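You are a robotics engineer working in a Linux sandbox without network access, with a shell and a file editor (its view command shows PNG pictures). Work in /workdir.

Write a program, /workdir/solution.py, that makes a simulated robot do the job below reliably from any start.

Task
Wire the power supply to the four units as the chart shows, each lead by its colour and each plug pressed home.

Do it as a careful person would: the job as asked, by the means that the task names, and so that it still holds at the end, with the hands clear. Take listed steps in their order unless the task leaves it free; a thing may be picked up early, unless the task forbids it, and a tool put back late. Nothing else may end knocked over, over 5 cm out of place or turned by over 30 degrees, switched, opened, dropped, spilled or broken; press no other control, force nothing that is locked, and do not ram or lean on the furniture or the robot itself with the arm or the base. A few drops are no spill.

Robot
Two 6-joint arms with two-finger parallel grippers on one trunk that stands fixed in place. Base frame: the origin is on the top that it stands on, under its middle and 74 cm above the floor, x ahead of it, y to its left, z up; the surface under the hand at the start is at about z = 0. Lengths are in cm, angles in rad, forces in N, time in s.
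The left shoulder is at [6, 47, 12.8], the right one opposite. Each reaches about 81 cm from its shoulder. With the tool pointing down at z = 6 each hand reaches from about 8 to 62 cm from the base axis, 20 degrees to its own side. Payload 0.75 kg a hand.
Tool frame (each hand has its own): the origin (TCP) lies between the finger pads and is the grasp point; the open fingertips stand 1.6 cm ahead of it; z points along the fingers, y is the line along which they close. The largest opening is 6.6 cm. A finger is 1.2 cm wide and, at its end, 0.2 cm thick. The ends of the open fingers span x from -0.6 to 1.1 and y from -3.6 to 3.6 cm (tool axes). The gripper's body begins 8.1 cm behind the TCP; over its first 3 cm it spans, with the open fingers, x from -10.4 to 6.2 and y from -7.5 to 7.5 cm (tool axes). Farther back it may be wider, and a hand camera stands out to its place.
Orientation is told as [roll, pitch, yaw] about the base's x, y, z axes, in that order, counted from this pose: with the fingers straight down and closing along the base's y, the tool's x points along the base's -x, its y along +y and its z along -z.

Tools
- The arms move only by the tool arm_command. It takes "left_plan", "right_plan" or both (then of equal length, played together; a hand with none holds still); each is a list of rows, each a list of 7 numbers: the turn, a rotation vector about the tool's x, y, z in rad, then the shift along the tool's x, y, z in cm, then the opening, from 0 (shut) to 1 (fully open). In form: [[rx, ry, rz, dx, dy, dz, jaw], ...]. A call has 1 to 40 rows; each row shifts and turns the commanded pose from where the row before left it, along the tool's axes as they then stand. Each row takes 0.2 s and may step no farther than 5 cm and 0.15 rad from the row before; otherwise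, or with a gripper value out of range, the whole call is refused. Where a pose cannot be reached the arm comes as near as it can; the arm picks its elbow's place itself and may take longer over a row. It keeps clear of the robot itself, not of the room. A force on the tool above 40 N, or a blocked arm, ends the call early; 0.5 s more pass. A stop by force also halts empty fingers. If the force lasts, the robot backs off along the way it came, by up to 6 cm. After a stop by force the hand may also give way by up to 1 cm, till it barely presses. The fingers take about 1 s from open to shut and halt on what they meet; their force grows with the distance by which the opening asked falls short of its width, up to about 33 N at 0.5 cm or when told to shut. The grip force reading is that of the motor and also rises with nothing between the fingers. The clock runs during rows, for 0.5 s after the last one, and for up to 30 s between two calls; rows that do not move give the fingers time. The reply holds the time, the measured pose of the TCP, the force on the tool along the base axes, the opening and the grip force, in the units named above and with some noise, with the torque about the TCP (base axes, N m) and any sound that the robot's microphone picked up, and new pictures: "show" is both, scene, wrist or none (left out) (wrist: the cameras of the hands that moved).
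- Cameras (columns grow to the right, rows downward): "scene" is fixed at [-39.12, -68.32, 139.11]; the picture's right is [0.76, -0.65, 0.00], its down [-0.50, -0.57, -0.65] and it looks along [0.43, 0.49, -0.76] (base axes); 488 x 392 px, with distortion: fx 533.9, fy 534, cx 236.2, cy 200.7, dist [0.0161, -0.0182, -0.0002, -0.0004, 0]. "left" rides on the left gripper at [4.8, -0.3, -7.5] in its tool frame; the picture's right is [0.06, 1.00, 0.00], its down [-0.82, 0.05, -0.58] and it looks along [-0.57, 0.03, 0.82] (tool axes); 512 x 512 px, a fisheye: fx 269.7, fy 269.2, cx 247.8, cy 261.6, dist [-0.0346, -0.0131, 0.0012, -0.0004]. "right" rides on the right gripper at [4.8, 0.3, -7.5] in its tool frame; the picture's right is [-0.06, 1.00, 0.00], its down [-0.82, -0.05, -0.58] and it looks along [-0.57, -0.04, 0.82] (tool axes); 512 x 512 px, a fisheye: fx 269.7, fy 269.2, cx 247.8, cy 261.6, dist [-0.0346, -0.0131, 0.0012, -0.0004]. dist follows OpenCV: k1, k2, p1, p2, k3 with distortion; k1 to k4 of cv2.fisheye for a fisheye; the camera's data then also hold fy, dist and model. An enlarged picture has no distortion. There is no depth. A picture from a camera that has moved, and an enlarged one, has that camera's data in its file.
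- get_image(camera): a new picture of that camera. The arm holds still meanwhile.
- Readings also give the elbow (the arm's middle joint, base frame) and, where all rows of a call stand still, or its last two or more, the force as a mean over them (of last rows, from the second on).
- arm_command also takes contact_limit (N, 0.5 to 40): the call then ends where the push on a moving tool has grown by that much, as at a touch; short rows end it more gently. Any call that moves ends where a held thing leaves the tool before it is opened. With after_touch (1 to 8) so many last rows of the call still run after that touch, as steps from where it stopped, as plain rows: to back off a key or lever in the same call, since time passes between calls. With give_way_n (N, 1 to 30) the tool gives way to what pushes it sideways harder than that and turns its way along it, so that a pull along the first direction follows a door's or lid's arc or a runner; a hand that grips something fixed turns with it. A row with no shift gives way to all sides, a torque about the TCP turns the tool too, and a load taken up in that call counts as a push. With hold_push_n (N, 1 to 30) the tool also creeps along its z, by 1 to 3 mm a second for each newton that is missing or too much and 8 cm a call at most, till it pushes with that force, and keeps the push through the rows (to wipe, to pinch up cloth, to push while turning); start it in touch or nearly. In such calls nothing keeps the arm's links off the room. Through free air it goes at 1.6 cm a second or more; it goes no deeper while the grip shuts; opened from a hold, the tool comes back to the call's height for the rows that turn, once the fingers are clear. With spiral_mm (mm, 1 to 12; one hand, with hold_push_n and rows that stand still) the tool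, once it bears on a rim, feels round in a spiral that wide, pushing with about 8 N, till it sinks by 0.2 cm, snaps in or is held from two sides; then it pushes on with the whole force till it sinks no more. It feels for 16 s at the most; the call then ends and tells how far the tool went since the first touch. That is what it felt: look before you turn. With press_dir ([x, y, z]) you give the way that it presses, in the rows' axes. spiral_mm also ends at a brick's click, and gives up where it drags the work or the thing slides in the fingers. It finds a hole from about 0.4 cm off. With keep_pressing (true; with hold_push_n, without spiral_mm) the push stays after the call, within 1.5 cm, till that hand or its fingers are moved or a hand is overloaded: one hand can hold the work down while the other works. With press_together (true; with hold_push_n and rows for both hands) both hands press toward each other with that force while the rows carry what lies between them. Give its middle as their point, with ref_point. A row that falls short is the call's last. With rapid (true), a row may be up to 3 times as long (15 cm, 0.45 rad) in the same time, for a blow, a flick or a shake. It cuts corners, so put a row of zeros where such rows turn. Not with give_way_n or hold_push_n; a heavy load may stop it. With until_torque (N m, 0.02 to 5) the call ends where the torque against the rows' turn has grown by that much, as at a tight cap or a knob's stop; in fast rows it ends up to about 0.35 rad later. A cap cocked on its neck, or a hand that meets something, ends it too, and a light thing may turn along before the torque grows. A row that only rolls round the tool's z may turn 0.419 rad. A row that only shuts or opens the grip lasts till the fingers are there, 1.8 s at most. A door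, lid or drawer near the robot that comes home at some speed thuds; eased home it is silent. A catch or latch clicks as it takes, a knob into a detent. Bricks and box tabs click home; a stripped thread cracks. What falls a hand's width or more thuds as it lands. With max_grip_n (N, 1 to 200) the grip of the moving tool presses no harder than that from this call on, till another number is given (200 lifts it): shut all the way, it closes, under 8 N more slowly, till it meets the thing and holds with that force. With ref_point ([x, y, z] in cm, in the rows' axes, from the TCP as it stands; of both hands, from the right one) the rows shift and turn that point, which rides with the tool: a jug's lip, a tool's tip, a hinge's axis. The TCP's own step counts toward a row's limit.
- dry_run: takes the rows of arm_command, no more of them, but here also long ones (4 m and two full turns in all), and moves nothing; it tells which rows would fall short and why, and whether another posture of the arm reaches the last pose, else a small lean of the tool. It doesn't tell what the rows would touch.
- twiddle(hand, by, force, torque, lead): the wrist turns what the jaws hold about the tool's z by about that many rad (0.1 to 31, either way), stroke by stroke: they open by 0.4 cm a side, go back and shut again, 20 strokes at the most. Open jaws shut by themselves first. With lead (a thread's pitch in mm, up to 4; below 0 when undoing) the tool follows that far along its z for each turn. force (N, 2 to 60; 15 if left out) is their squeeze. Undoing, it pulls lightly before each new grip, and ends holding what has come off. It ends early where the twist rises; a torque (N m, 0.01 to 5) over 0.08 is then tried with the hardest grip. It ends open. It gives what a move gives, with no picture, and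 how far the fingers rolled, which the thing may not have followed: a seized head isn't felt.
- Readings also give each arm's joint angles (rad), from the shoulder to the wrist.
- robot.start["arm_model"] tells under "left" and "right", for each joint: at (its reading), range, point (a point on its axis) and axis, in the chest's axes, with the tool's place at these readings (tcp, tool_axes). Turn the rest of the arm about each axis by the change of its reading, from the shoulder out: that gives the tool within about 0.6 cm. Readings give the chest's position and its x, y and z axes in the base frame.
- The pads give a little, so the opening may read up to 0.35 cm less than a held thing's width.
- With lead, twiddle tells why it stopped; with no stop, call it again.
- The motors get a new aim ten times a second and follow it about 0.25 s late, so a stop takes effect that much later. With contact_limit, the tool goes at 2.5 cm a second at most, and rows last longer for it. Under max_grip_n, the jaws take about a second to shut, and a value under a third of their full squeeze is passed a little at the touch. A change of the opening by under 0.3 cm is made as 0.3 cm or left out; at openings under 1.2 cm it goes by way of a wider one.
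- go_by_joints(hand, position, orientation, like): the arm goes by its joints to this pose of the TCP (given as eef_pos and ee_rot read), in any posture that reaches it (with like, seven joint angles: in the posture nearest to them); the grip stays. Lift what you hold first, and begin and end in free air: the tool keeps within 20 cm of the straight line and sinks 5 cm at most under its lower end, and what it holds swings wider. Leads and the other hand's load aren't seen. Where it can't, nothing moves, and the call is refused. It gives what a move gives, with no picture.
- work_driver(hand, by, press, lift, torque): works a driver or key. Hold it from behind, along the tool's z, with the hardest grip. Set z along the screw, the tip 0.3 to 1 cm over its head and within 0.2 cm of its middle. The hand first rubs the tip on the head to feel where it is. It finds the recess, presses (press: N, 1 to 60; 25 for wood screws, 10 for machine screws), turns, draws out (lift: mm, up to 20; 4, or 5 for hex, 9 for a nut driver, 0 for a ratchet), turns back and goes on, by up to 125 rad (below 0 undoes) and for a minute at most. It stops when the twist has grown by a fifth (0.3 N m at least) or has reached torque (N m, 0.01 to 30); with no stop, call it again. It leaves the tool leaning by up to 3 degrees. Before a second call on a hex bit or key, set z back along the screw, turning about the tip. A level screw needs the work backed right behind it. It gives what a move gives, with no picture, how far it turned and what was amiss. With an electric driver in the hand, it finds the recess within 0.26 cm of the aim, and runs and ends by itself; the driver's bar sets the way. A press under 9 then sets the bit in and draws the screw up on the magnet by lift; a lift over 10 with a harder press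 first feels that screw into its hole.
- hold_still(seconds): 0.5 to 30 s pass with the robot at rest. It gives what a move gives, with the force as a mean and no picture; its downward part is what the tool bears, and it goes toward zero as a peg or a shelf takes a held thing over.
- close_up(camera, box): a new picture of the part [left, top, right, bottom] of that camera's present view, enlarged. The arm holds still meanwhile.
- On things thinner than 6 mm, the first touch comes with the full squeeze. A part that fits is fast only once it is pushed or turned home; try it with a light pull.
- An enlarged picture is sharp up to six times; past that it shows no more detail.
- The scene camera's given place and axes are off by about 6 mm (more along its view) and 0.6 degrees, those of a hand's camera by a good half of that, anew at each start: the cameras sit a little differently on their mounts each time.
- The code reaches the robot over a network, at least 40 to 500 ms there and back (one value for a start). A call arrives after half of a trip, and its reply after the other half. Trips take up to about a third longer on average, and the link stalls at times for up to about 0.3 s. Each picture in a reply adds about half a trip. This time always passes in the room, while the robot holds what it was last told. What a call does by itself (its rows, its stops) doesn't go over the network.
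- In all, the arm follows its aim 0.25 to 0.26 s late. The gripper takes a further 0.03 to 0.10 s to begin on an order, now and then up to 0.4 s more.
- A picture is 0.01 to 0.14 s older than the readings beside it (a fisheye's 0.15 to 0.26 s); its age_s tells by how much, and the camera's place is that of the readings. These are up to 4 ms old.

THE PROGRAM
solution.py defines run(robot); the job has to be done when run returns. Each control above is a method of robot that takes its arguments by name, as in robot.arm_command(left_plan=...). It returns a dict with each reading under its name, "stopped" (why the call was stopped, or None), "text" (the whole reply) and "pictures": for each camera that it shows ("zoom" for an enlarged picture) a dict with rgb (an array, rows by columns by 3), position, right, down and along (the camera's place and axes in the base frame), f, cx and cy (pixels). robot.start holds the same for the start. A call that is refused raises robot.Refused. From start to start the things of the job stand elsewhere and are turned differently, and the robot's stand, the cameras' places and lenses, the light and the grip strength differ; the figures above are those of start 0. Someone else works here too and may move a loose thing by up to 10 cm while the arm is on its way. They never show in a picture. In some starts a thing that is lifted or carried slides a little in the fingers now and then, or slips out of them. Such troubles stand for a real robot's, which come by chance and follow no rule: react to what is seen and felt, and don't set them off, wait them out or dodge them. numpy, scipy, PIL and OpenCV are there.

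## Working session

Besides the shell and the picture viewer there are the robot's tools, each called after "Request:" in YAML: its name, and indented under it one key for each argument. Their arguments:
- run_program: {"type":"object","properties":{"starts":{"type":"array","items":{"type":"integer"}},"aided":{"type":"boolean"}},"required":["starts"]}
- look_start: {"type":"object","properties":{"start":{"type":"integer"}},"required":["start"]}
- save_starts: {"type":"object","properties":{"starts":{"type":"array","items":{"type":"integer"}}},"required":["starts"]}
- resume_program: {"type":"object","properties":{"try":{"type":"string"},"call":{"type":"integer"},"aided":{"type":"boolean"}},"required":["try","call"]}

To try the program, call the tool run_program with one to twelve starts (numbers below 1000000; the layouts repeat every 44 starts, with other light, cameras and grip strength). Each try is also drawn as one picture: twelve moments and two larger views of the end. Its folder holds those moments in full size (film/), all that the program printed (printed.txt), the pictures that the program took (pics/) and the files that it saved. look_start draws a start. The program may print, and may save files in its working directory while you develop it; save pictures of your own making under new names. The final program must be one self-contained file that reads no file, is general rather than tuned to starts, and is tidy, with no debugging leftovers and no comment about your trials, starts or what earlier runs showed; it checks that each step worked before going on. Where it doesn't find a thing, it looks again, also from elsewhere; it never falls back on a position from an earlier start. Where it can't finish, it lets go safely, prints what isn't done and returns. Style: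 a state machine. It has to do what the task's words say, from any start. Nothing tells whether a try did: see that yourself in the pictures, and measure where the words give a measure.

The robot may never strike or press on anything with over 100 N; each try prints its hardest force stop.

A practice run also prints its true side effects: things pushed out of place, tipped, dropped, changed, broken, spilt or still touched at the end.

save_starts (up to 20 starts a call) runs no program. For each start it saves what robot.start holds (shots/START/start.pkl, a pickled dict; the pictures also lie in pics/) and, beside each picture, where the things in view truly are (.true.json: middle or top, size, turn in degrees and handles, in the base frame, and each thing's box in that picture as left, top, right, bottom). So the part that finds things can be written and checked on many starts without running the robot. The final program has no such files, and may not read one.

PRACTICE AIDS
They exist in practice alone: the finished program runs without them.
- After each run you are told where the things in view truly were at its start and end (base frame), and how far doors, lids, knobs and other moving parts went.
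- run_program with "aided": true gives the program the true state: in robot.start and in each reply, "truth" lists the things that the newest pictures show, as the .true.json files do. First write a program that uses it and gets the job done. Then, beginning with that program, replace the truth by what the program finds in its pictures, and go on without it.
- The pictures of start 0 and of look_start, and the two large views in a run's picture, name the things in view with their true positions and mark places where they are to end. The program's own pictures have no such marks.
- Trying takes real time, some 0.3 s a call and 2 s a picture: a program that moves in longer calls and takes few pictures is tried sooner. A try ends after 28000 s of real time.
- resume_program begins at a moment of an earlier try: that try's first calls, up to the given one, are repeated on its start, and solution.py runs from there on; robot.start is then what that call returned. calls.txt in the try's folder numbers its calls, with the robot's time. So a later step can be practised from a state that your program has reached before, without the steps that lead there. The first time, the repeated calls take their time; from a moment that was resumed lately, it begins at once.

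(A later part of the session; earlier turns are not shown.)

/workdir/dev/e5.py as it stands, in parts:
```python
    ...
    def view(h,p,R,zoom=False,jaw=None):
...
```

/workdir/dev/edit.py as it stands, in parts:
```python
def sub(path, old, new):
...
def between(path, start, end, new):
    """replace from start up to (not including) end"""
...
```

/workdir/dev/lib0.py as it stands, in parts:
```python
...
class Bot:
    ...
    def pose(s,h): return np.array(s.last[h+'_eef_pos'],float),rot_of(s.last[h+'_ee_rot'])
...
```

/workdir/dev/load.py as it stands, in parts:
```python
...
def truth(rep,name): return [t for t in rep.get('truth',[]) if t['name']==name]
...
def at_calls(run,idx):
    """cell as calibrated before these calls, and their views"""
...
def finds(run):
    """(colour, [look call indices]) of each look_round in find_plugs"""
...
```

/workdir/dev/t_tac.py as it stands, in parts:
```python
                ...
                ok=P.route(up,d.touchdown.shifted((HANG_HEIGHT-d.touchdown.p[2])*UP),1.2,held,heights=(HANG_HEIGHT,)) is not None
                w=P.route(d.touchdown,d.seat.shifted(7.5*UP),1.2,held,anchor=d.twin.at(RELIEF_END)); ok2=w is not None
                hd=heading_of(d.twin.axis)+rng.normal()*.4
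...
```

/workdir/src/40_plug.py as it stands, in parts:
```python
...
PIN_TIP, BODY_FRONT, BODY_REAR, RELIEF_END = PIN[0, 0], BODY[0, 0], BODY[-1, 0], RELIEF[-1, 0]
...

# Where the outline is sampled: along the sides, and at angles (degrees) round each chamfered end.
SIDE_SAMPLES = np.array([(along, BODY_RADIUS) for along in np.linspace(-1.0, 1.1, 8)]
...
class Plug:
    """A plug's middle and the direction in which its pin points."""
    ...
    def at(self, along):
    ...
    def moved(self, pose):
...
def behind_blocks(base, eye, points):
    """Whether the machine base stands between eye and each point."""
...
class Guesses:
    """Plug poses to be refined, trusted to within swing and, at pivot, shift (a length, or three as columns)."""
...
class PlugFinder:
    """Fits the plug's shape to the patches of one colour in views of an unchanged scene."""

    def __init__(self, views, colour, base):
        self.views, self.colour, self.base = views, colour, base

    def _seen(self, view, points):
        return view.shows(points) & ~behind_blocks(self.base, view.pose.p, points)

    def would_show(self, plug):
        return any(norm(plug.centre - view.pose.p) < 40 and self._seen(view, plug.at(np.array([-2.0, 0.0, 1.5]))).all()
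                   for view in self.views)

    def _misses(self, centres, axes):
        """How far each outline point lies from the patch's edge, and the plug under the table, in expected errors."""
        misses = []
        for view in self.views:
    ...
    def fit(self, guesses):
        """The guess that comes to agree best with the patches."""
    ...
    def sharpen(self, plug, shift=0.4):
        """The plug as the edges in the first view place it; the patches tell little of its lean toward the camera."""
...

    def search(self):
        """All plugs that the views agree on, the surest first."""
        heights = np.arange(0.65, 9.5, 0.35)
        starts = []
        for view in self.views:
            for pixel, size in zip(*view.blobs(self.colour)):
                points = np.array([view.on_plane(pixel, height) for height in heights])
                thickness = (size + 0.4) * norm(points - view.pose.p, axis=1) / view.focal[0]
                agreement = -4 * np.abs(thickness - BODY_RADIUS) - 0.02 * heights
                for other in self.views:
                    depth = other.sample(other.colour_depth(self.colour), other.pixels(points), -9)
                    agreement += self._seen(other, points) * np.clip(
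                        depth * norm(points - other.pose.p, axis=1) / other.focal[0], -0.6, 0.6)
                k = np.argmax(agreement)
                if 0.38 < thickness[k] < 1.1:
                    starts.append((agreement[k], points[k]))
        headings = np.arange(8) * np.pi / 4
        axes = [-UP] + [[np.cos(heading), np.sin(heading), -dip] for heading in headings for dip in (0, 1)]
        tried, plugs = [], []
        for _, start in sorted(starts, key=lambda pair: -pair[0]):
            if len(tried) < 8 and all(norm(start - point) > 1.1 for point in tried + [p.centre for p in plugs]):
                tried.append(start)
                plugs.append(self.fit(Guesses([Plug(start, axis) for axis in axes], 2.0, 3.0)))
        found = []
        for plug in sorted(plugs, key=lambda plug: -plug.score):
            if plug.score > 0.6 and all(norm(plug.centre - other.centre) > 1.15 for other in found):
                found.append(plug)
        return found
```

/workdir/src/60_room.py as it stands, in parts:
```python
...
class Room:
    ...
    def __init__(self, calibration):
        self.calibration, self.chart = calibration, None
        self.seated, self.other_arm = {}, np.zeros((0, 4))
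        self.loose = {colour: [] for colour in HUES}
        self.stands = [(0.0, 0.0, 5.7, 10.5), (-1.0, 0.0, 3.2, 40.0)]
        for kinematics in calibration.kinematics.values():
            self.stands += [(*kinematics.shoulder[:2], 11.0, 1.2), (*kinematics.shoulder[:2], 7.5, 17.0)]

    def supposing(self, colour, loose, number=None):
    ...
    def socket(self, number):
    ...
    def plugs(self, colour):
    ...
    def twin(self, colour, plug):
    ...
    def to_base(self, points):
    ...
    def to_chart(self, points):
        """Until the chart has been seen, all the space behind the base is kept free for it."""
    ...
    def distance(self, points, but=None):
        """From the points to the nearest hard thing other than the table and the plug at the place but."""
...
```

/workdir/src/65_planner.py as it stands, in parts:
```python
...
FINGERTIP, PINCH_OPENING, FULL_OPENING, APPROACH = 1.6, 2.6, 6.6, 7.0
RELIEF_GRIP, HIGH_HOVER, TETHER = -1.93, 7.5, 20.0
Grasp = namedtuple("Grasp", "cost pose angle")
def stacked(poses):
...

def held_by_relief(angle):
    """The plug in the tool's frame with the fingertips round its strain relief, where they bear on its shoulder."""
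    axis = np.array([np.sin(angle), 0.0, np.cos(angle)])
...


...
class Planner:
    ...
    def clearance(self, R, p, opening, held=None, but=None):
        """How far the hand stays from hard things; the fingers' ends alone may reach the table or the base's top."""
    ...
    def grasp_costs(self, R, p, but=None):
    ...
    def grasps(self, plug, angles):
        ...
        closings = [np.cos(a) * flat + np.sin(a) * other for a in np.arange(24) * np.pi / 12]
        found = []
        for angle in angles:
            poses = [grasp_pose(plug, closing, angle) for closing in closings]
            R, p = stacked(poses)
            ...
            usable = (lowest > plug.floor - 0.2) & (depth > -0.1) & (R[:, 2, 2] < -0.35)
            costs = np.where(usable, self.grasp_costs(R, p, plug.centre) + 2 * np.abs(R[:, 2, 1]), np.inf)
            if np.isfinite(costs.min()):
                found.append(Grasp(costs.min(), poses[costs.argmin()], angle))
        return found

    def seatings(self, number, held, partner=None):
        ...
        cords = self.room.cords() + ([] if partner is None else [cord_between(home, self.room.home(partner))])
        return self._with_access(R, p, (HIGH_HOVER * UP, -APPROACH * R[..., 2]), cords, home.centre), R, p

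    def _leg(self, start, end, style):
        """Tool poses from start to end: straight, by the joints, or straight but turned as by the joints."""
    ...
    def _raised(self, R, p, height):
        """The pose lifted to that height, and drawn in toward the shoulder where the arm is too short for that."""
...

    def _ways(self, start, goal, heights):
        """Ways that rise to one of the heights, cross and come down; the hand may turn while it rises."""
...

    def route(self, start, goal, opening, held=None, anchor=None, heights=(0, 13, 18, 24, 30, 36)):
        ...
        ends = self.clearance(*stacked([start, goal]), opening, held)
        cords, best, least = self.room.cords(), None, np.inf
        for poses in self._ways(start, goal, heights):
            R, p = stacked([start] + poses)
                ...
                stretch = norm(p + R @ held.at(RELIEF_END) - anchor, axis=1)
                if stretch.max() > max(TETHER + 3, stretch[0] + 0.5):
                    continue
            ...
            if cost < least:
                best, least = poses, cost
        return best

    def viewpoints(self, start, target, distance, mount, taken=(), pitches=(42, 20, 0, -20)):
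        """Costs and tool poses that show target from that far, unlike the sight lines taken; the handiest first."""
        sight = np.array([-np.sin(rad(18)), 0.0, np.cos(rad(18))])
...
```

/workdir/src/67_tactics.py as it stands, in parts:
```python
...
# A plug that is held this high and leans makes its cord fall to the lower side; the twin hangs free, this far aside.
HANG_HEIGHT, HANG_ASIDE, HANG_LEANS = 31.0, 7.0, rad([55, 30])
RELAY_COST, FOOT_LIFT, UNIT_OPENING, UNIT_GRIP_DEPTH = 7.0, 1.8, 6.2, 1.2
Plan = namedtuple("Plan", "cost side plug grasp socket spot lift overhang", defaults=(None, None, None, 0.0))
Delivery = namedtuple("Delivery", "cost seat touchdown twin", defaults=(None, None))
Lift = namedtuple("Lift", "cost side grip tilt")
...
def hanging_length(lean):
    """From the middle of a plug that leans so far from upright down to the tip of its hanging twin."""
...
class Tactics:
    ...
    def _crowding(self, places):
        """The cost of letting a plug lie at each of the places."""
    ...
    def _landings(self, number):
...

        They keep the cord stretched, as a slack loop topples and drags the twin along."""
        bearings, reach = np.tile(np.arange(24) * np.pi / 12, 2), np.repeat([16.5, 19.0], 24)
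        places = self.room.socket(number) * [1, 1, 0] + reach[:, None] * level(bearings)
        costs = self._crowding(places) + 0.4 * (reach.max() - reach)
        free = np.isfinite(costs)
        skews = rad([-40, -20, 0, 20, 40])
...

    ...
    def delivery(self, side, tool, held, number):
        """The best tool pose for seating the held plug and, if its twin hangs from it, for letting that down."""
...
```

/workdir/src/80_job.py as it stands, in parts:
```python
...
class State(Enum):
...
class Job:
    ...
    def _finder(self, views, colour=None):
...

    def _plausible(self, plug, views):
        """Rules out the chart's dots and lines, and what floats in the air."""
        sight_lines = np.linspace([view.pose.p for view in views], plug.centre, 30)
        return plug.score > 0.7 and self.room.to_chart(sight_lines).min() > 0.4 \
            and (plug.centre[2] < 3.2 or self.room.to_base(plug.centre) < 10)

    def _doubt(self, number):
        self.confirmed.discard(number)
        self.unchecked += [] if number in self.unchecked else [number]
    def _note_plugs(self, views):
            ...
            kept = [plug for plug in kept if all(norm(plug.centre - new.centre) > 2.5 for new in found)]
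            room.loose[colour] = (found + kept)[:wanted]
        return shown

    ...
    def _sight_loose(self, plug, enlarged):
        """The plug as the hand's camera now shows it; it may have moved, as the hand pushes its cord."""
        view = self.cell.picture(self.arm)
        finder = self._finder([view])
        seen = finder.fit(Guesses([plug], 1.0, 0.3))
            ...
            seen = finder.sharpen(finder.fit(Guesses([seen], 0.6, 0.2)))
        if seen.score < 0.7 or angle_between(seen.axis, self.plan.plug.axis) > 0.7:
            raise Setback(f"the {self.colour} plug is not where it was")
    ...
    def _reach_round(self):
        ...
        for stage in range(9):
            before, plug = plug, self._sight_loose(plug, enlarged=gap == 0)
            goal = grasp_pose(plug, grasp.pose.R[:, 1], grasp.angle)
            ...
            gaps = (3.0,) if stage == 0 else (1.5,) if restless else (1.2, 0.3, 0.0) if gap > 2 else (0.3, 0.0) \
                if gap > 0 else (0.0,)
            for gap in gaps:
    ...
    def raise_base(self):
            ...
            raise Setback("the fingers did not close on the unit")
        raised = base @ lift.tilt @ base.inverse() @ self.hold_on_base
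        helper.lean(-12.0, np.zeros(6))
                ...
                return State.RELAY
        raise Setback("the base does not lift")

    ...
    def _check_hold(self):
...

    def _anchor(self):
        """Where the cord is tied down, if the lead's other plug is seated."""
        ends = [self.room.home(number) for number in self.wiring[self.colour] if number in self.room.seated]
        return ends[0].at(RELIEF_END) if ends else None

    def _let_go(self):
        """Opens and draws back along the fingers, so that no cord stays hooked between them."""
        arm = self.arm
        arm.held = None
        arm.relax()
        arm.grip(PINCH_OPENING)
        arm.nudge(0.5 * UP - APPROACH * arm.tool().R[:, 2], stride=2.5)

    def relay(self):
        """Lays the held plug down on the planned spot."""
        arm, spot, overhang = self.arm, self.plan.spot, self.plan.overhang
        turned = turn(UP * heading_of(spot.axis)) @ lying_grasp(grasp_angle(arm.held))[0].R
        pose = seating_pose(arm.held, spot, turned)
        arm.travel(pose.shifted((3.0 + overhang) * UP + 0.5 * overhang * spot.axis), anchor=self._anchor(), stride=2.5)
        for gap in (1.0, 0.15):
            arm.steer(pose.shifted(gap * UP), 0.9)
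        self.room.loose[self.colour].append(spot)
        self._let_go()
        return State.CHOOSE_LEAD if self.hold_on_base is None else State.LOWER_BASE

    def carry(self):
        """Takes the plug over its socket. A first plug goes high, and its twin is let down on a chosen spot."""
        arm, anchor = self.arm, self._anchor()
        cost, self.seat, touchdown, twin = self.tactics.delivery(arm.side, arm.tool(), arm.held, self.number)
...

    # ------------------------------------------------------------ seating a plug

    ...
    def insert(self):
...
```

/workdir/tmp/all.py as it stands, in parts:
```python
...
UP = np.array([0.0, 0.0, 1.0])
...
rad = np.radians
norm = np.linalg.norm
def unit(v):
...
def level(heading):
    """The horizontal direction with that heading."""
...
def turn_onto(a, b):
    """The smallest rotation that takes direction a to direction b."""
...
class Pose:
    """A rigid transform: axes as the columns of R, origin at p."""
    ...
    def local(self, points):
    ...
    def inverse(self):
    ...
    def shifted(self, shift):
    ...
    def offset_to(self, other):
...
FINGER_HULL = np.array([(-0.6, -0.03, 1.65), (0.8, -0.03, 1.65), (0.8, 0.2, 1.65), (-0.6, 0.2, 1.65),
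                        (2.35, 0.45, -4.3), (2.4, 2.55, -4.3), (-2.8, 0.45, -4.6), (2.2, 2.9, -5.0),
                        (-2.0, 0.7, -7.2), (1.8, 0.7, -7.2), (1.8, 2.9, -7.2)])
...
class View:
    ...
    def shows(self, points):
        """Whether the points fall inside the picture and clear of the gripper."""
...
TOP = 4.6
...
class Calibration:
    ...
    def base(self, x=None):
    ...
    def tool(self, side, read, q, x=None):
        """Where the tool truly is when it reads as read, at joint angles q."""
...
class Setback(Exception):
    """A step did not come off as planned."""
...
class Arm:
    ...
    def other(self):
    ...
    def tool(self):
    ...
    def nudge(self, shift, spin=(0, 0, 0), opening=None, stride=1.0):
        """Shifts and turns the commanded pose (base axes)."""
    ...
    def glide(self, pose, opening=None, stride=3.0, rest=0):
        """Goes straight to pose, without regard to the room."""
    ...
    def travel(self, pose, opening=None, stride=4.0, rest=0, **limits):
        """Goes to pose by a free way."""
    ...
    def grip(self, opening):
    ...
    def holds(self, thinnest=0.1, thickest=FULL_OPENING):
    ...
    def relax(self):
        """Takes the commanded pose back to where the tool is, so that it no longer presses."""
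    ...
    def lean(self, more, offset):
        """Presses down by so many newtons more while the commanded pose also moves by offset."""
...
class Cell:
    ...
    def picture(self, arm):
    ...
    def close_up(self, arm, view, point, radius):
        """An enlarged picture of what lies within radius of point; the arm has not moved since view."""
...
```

View /workdir/tmp/m.png

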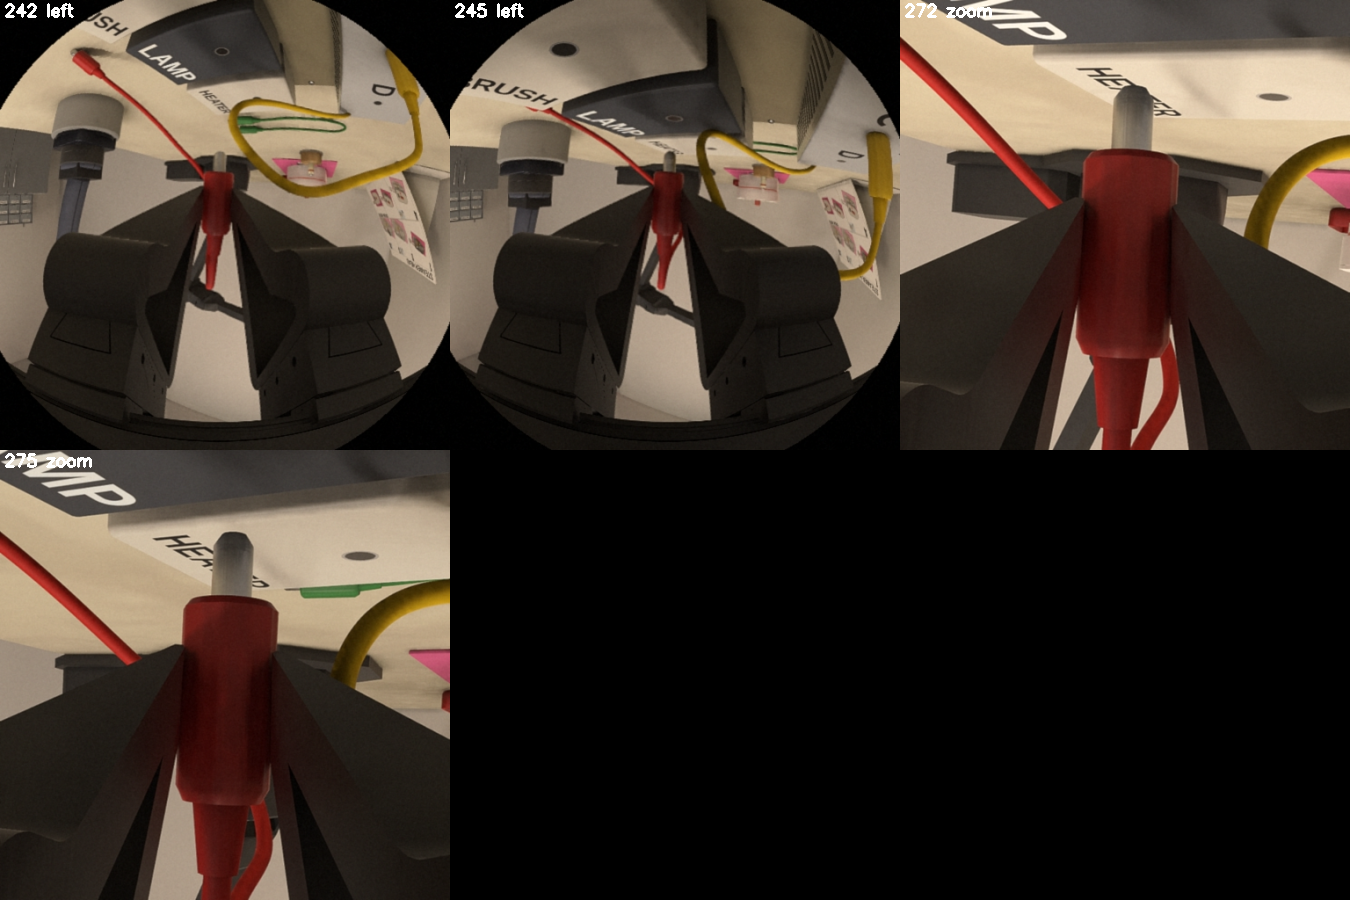

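```bash
cd /workdir && cat > tmp/ed.py <<'EOF'
exec(open('/workdir/dev/edit.py').read())
F='src/40_plug.py'
sub(F, '''# Where the outline is sampled''', '''# Balls that cover a plug's coloured parts and the start of its cord: places along it and radii.
PLUG_COVER = np.array([(0.85, 0.76), (0.3, 0.74), (-0.3, 0.74), (-0.85, 0.74), (-1.6, 0.5), (-2.1, 0.42), (-2.6, 0.32),
                       (-3.1, 0.32)])

# Where the outline is sampled''')
sub(F, '''    """Fits the plug's shape to the patches of one colour in views of an unchanged scene."""

    def __init__(self, views, colour, base):
        self.views, self.colour, self.base = views, colour, base

    def _seen(self, view, points):
        return view.shows(points) & ~behind_blocks(self.base, view.pose.p, points)
''', '''    """Fits the plug's shape to the patches of one colour in views of an unchanged scene, leaving out a known twin's."""

    def __init__(self, views, colour, base, twin=None):
        self.views, self.colour, self.base, self.twin = views, colour, base, twin

    def _seen(self, view, points):
        seen = view.shows(points) & ~behind_blocks(self.base, view.pose.p, points)
        if self.twin is not None:
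            balls = self.twin.at(PLUG_COVER[:, 0]) - view.pose.p
            beside = np.sum(balls ** 2, axis=1) - (unit(points - view.pose.p) @ balls.T) ** 2 > PLUG_COVER[:, 1] ** 2
            seen &= beside.all(axis=-1)
        return seen

    def without(self, twin):
        return PlugFinder(self.views, self.colour, self.base, twin)
''')
sub(F, '''    def search(self):
        """All plugs''', '''    def _pair(self, plug):
        """Two plugs that lie against each other, if that explains the patch that this one fits but poorly."""
        side = unit(np.cross(plug.axis, UP))
        beside = [Plug(plug.at(ahead) + aside * side, level(heading))
                  for ahead in (-1, 1) for aside in (-1.5, 1.5) for heading in np.arange(8) * np.pi / 4]
        first, second = self.without(plug).fit(Guesses(beside, 1.5, 1.5)), plug
        for _ in range(2):
            guesses = [second] + [Plug(second.centre, level(heading)) for heading in np.arange(8) * np.pi / 4]
            first, second = self.without(first).fit(Guesses(guesses, 1.0, 1.0)), first
        spines = [plug.at(np.linspace(-1.0, 1.0, 5)) for plug in (first, second)]
        distinct = cdist(*spines).min() > 0.9 and any(
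            self.without(second)._seen(view, spines[0]).mean() > 0.7 for view in self.views)
        return [first, second] if distinct and min(first.score, second.score) > max(0.75, plug.score) else []

    def search(self):
        """All plugs''')
sub(F, '''        found = []
        for plug in sorted(plugs, key=lambda plug: -plug.score):
''', '''        best, found = max(plugs, key=lambda plug: plug.score, default=None), []
        if best is not None and 0.3 < best.score < 0.85 and best.centre[2] < 2.5:
            plugs += self._pair(best)
        for plug in sorted(plugs, key=lambda plug: -plug.score):
''')
R='src/60_room.py'
sub(R, '''            self.stands += [(*kinematics.shoulder[:2], 11.0, 1.2), (*kinematics.shoulder[:2], 7.5, 17.0)]
''', '''            x, y, _ = kinematics.shoulder
            self.stands += [(x, y, 11.0, 1.2), (x, y, 7.5, 17.0), (x - 10, y, 10.0, 10.0), (x - 19, y, 11.0, 10.0)]
''')
P='src/65_planner.py'
sub(P, 'RELIEF_GRIP, HIGH_HOVER, TETHER = -1.93, 7.5, 20.0', 'RELIEF_GRIP, HOVER, TETHER = -1.93, 3.7, 20.0')
sub(P, '(HIGH_HOVER * UP, -APPROACH', '(2 * HOVER * UP, -APPROACH')
sub(P, '''def held_by_relief(angle):''', '''def bite(held):
    """How far the fingertips' corners reach beyond the held plug's axis."""
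    onward = np.sign(held.axis[0]) * np.cross(held.axis, [0.0, 1.0, 0.0])
    return np.max((FINGER_HULL[:2] - held.centre) @ onward)


def held_by_relief(angle):''')
sub(P, '''            costs = np.where(usable, self.grasp_costs(R, p, plug.centre) + 2 * np.abs(R[:, 2, 1]), np.inf)
''', '''            costs = self.grasp_costs(R, p, plug.centre) + 2 * np.abs(R[:, 2, 1]) + 10 * np.clip(0.4 - depth, 0, None)
            costs[~usable] = np.inf
''')
between(P, '    def _ways(self', '        cords, best, least', '''    def _ways(self, start, goal, heights, bulge):
        """Ways that rise to one of the heights, cross, bulging forward, and come down; the hand may turn as it rises."""
        def crossing(first):
            poses = self._leg(first, last, style)
            detours = bulge * np.sin(np.linspace(0, np.pi, len(poses) + 1)[1:])
            return [pose.shifted([detour, 0, 0]) for pose, detour in zip(poses, detours)] \\
                + self._leg(last, goal, "straight")

        clear = start.shifted(4 * UP)
        for height, style in itertools.product(heights, ("straight", "turned", "joints")):
            above, last = self._raised(start.R, start.p, height), self._raised(goal.R, goal.p, height)
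            yield self._leg(start, above, "straight") + crossing(above)
            if height > clear.p[2] + 4:
                for R in (goal.R, turn_onto(start.R[:, 2], -UP) @ start.R):
                    above = self._raised(R, start.p, height)
                    yield self._leg(start, clear, "straight") + self._leg(clear, above, style) + crossing(above)

    def route(self, start, goal, opening, held=None, anchor=None, heights=(0, 12, 15, 19, 24, 30, 36), bulge=0.0):
        """The best free way from start to goal, with the held plug's cord ending at anchor; None if there is none.

        An anchor above the base's top is a seated plug, which must not be pulled at."""
        ends = self.clearance(*stacked([start, goal]), opening, held)
        if ends[1] < -0.5:
            return None
''')
sub(P, 'self._ways(start, goal, heights):', 'self._ways(start, goal, heights, bulge):')
sub(P, 'if stretch.max() > max(TETHER + 3, stretch[0] + 0.5):', 'if anchor[2] > TOP + 2 and stretch.max() > max(TETHER + 3, stretch[0] + 0.5):')
sub(P, '''                best, least = poses, cost
        return best
''', '''                best, least = poses, cost
        if best is None and bulge < 10:
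            return self.route(start, goal, opening, held, anchor, heights, bulge + 6)
        return best
''')
T='src/67_tactics.py'
sub(T, '''HANG_HEIGHT, HANG_ASIDE, HANG_LEANS = 31.0, 7.0, rad([55, 30])
''', '''HANG_HEIGHT, HANG_ASIDE, HANG_LEANS = 31.0, 7.0, rad([55, 30])
# The twin meets the table this far from the socket, and its cord then draws it in to the second distance.
TOUCHDOWN_REACH, LANDING_REACH = 21.5, 17.0
''')
sub(T, '''        bearings, reach = np.tile(np.arange(24) * np.pi / 12, 2), np.repeat([16.5, 19.0], 24)
        places = self.room.socket(number) * [1, 1, 0] + reach[:, None] * level(bearings)
        costs = self._crowding(places) + 0.4 * (reach.max() - reach)
''', '''        bearings = np.arange(36) * np.pi / 18
        places, outer = (self.room.socket(number) * [1, 1, 0] + reach * level(bearings)
                         for reach in (LANDING_REACH, TOUCHDOWN_REACH))
        costs = self._crowding(places) + 0.4 * np.minimum(self._crowding(outer), 8)
''')
sub(T, '''        p = ((places + PIN_TIP * level(bearings))[:, None] + hanging_length(leans)[:, None] * UP).reshape(-1, 3) \\
            - HANG_ASIDE * level(yaws) - R @ held.centre
''', '''        tips = places + (TOUCHDOWN_REACH - LANDING_REACH) * level(bearings)
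        p = (tips[:, None] + hanging_length(leans)[:, None] * UP).reshape(-1, 3) - HANG_ASIDE * level(yaws) \\
            - R @ held.centre
''')
J='src/80_job.py'
between(J, '    def _plausible(self', '    def _doubt', '''    def _plausible(self, plug, views):
        """Rules out the chart's dots and lines, and what floats in the air unless it is very plain to see."""
        sight_lines = np.linspace([view.pose.p for view in views], plug.centre, 30)
        resting = plug.centre[2] < 3.2 or plug.score > 0.8 and self.room.to_base(plug.centre) < 2.5
        return plug.score > 0.7 and self.room.to_chart(sight_lines).min() > 0.4 \\
            and (resting or plug.score > 0.88 and self.room.to_base(plug.centre) < 10)

''')
sub(J, '''            room.loose[colour] = (found + kept)[:wanted]
''', '''            known = found + kept if colour == self.colour else sorted(found + kept, key=lambda plug: -plug.score)
            room.loose[colour] = known[:wanted]
''')
between(J, '        view = self.cell.picture(self.arm)\n        finder = self._finder([view])', '        if seen.score < 0.7 or angle', '''        view, twin = self.cell.picture(self.arm), self.room.twin(self.colour, self.plan.plug)
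        finder = self._finder([view]).without(twin)
        seen = finder.fit(Guesses([plug], 1.0, 0.3))
        if seen.score < 0.8:
            seen = max([seen] + [other for other in finder.search() if norm(other.centre - plug.centre) < 7],
                       key=lambda other: other.score)
        if enlarged:
            finder = self._finder([self.cell.close_up(self.arm, view, seen.centre, 2.8)]).without(twin)
            seen = finder.sharpen(finder.fit(Guesses([seen], 0.6, 0.2)))
''')
sub(J, '''            if gap == 0 and abs(off[0]) < slack and abs(off[1]) < 0.5 and off[2] > -slack - 0.1 \\
                    and norm(goal.offset_to(arm.tool())[3:]) < 0.4 * slack:
''', '''            if gap <= 0 and abs(off[0]) < slack and abs(off[1]) < 0.5 \\
                    and bite(plug.moved(arm.tool().inverse())) > 0.65 - slack \\
                    and norm(goal.offset_to(arm.tool())[3:]) < 0.4 * slack:
''')
sub(J, 'enlarged=gap == 0)', 'enlarged=gap <= 0)')
sub(J, "if gap > 0 else (0.0,)", "if gap > 0 else (-0.1,)")
between(J, '        raised = base @ lift.tilt', '        raise Setback("the base does not lift")', '''        raised = (base @ lift.tilt)(base.local(self.hold_on_base.p))
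        helper.lean(-14.0, np.zeros(6))
        for _ in range(10):
            lacking = raised - helper.tool().p
            if lacking[2] < 0.15 and helper.holds(5.2):
                return State.RELAY
            helper.nudge(np.clip(0.6 * lacking + 0.1 * UP, -0.5, 0.5), stride=0.3)
''')
between(J, '    def _anchor(self):', '    def relay(self):', '''    def _anchor(self):
        """Where the held plug's cord ends, if that is known."""
        return next((twin.at(RELIEF_END) for twin in self.room.plugs(self.colour)), None)

    def _let_go(self):
        """Opens and draws back along the fingers, so that no cord stays hooked between them; failing that, upward."""
        arm = self.arm
        arm.held = None
        arm.relax()
        arm.grip(PINCH_OPENING)
        try:
            arm.nudge(0.5 * UP - APPROACH * arm.tool().R[:, 2], stride=2.5)
        except Setback:
            arm.relax()
            arm.nudge(APPROACH * UP, stride=2.0)

''')
between(J, '        arm, anchor = self.arm, self._anchor()', '    # ------------------------------------------------------------ seating a plug', '''        arm = self.arm
        cost, self.seat, touchdown, twin = self.tactics.delivery(arm.side, arm.tool(), arm.held, self.number)
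        if np.isinf(cost):
            raise Setback(f"the {self.colour} plug cannot be seated as it is held")
        if touchdown is not None:
            self.room.loose[self.colour] = []
            self.hints[self.colour].insert(0, twin.centre)
            arm.travel(Pose(touchdown.R, [*touchdown.p[:2], HANG_HEIGHT]), heights=(HANG_HEIGHT,), stride=3.0, rest=5)
            self._check_hold()
            arm.glide(touchdown, stride=1.0)
            arm.glide(touchdown.shifted(-6.0 * twin.axis - 3.0 * UP), stride=1.5)
            self.room.loose[self.colour] = [twin]
        arm.travel(self.seat.shifted(HOVER * UP), anchor=self._anchor(), stride=2.5)
        self._check_hold()
        return State.INSERT

''')
EOF
python tmp/ed.py && cat > tmp/t.py <<'EOF'
exec(open('/workdir/dev/load.py').read())
run=sys.argv[1]
for colour,idx in finds(run)[:int(sys.argv[2])]:
    cell,views,T=at_calls(run,idx); f=PlugFinder(views,colour,cell.calibration.base()); t0=time.time()
    print(idx,[f'{p.centre} {p.axis} {p.score:.2f}' for p in f.search()],f'{time.time()-t0:.1f}s',[t['centre'] for t in truth({'truth':T},colour+' plug')])
EOF
python tmp/t.py 021_start16 14
```

```text
[30, 32] ['[38.14 28.1   1.39] [-0.89 -0.46  0.06] 0.88', '[39.66 26.83  1.58] [-0.63 -0.75  0.19] 0.85'] 0.6s [[38.6, 28.5, 0.6], [40.2, 27.2, 0.7]]
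[34, 36] ['[38.45 28.37  0.85] [-0.89 -0.45 -0.04] 0.90', '[40.11 27.08  0.84] [-0.62 -0.78  0.06] 0.90'] 0.6s [[38.6, 28.5, 0.6], [40.2, 27.2, 0.7]]
[53, 55] ['[40.2  27.01  0.76] [-0.63 -0.77  0.11] 0.92', '[38.66 27.98  0.75] [-0.88 -0.47  0.02] 0.91'] 1.2s [[38.9, 28.1, 0.7], [40.4, 27.2, 0.8]]
[57, 59] ['[40.21 26.99  0.74] [-0.62 -0.78  0.1 ] 0.95', '[38.68 27.95  0.59] [-0.89 -0.45  0.07] 0.93'] 1.1s [[38.9, 28.1, 0.7], [40.4, 27.2, 0.8]]
[61, 63] [] 0.4s [[38.9, 28.1, 0.7], [40.4, 27.2, 0.8]]
[65, 67] [] 0.4s [[38.9, 28.1, 0.7], [40.4, 27.2, 0.8]]
[69, 71] [] 0.4s [[38.9, 28.1, 0.7], [40.4, 27.2, 0.8]]
[73, 75] [] 0.2s [[38.9, 28.1, 0.7], [40.4, 27.2, 0.8]]
[77, 79] [] 0.1s [[38.9, 28.1, 0.7], [40.4, 27.2, 0.8]]
[82, 84] ['[ 52.77 -18.56   6.65] [-0.24 -0.05 -0.97] 0.79', '[40.06 27.85  0.66] [-0.92 -0.39  0.04] 0.68'] 0.4s [[38.9, 28.1, 0.7], [40.4, 27.2, 0.8]]
[86, 88] [] 0.1s [[38.9, 28.1, 0.7], [40.4, 27.2, 0.8]]
[90, 92] ['[40.17 28.34  0.62] [ 0.81 -0.57  0.14] 0.84', '[ 47.85 -17.91   9.63] [-0.86  0.11  0.5 ] 0.75'] 1.2s [[38.9, 28.1, 0.7], [40.4, 27.2, 0.8]]
[95, 97] [] 1.1s [[38.9, 28.1, 0.7], [40.4, 27.2, 0.8]]
[100, 102] ['[ 52.93 -18.7    6.43] [-0.72  0.04 -0.69] 0.78', '[ 51.73 -18.76   6.46] [ 0.67  0.13 -0.73] 0.76'] 0.4s [[38.9, 28.1, 0.7], [40.4, 27.2, 0.8]]
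```

```bash
cd /workdir && sed -i 's/7.5\*UP/HOVER*UP/g; s/w=P.route(d.touchdown,/w=P.route(d.touchdown.shifted(-6*d.twin.axis-3*UP),/' dev/t_tac.py && (python dev/t_tac.py 0 1 2 3 4 5 6 7 8 9 > tmp/a.txt 2>&1 &  python dev/t_tac.py 10 11 12 13 14 15 16 17 18 19 > tmp/b.txt 2>&1; wait); cat tmp/a.txt tmp/b.txt | grep -E "start|NOROUTE|STUCK|red|Error" | cut -c1-170
```

```text
start 0 [32.8  13.7  -1.57]
   red L 58 c9.2 LAMP land[  0. -21.] n11 | L 64 c4.0 A
start 1 [31.2  13.8  -1.47]
   red R 90 c4.9 relay [34. -7.]>[ 20. -12.] | R 52 c9.2 LAMP land[20.  0.] n9 | L 64 c4.8 A
start 2 [36.9  12.3  -1.61]
   red R 58 c9.9 LAMP land[  1. -21.] n9 | L 64 c5.6 A
start 3 [37.1  12.5  -1.57]
   red L 90 c4.9 relay [19.  8.]>[ 6. 13.] | L 52 c8.3 LAMP land[  0. -21.] n11 | L 64 c10.9 A
start 4 [32.9  11.1  -1.61]
   red R 90 c4.9 relay [ 34. -12.]>[ 20. -13.] | R 52 c9.0 LAMP land[20. -0.] n13 | L 64 c8.2 A
start 5 [33.36 13.51 -1.55]
   red L 58 c9.4 LAMP land[  0. -21.] n11 | L 52 c3.0 A
start 6 [32.58 19.97 -1.5 ]
   red R -105 c5.1 relay [38. -3.]>[21. -3.] | L 52 c8.3 LAMP land[  2. -21.] n10 | L 64 c4.8 A
start 7 [29.46 20.01 -1.55]
   red R -105 c5.5 relay [36. -1.]>[20. -1.] | L 52 c8.5 LAMP land[  3. -21.] n10 | L 64 c5.2 A
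start 8 [25.7  13.4  -1.47]
   red L 58 c9.3 LAMP land[20.  0.] n11 | R -105 c6.7 relay [27. -6.]>[32. -8.] | L 52 c3.3 A
start 9 [36.31 14.11 -1.64]
   red R 90 c4.9 relay [37. -8.]>[23. -8.] | R 58 c9.0 LAMP land[  2. -21.] n9 | L 64 c10.3 A
start 10 [33.9  13.8  -1.57]
   red R 90 c5.0 relay [16. -2.]>[ 12. -15.] | L 52 c7.8 LAMP land[  0. -21.] n11 | L 64 c4.0 A
start 11 [29.4   8.3  -1.61]
   red R 44 c8.9 LAMP land[20. -0.] n14 | L 64 c5.0 A
start 12 [30.   14.6  -1.57]
   red L 58 c8.9 LAMP land[  0. -21.] n11 | L 64 c5.9 A
start 13 [38.7   7.4  -1.68]
   red R 64 c10.4 LAMP land[20. -5.] n13 | R -105 c6.7 relay [ 33. -10.]>[17.  9.] | L 58 c3.4 A
start 14 [33.8   9.7  -1.68]
   red R 52 c9.2 LAMP land[20. -2.] n13 | L 58 c9.8 A
start 15 [34.9  10.4  -1.66]
   red R 52 c9.2 LAMP land[20. -5.] n14 | R 105 c6.8 relay [28. -8.]>[13.  7.] | L 52 c3.3 A
start 16 [38.5  11.   -1.68]
   red R 58 c9.2 LAMP land[  2. -21.] n9 | L 64 c4.8 A
start 17 [34.   12.7  -1.59]
   red L -90 c4.9 relay [18.  5.]>[ 8. 13.] | L 52 c8.0 LAMP land[  1. -21.] n11 | L 64 c4.9 A
start 18 [27.4  11.8  -1.54]
   red R 90 c5.3 relay [29. -8.]>[ 15. -16.] | R 52 c10.6 LAMP land[20. -2.] n16 | R 105 c6.8 relay [26. -8.]>[ 29. -11.] | L 52 c3.4 A
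start 19 [36.8  13.5  -1.54]
   red R 58 c8.5 LAMP land[  3. -21.] n9 | L 64 c9.7 A
```

```bash
cd /workdir && cat build.sh && wc -l src/*.py && ls runs | tail -12
```

```text
#!/bin/bash
# build.sh [python lines]  -> traced dev build;  build.sh final -> clean build
cd /workdir
if [ "$1" = final ]; then cat src/*.py > solution.py; else cat src/*.py dev/hook.py dev/trace.py > solution.py; for l in "$@"; do echo "$l" >> solution.py; done; fi
python -m pyflakes solution.py 2>/dev/null | head; python -c "import ast;ast.parse(open('solution.py').read())"
   100 src/10_geometry.py
   122 src/20_view.py
   181 src/30_base.py
    58 src/35_chart.py
   268 src/40_plug.py
    61 src/45_cord.py
    60 src/50_kinematics.py
    71 src/55_calibration.py
   128 src/60_room.py
   255 src/65_planner.py
   203 src/67_tactics.py
   156 src/70_arm.py
   107 src/75_cell.py
   676 src/80_job.py
  2446 total
019_start15
019_start2
020_start2
020_start5
021_start0
021_start1
021_start13
021_start16
021_start19
021_start2
021_start5
021_start8
```

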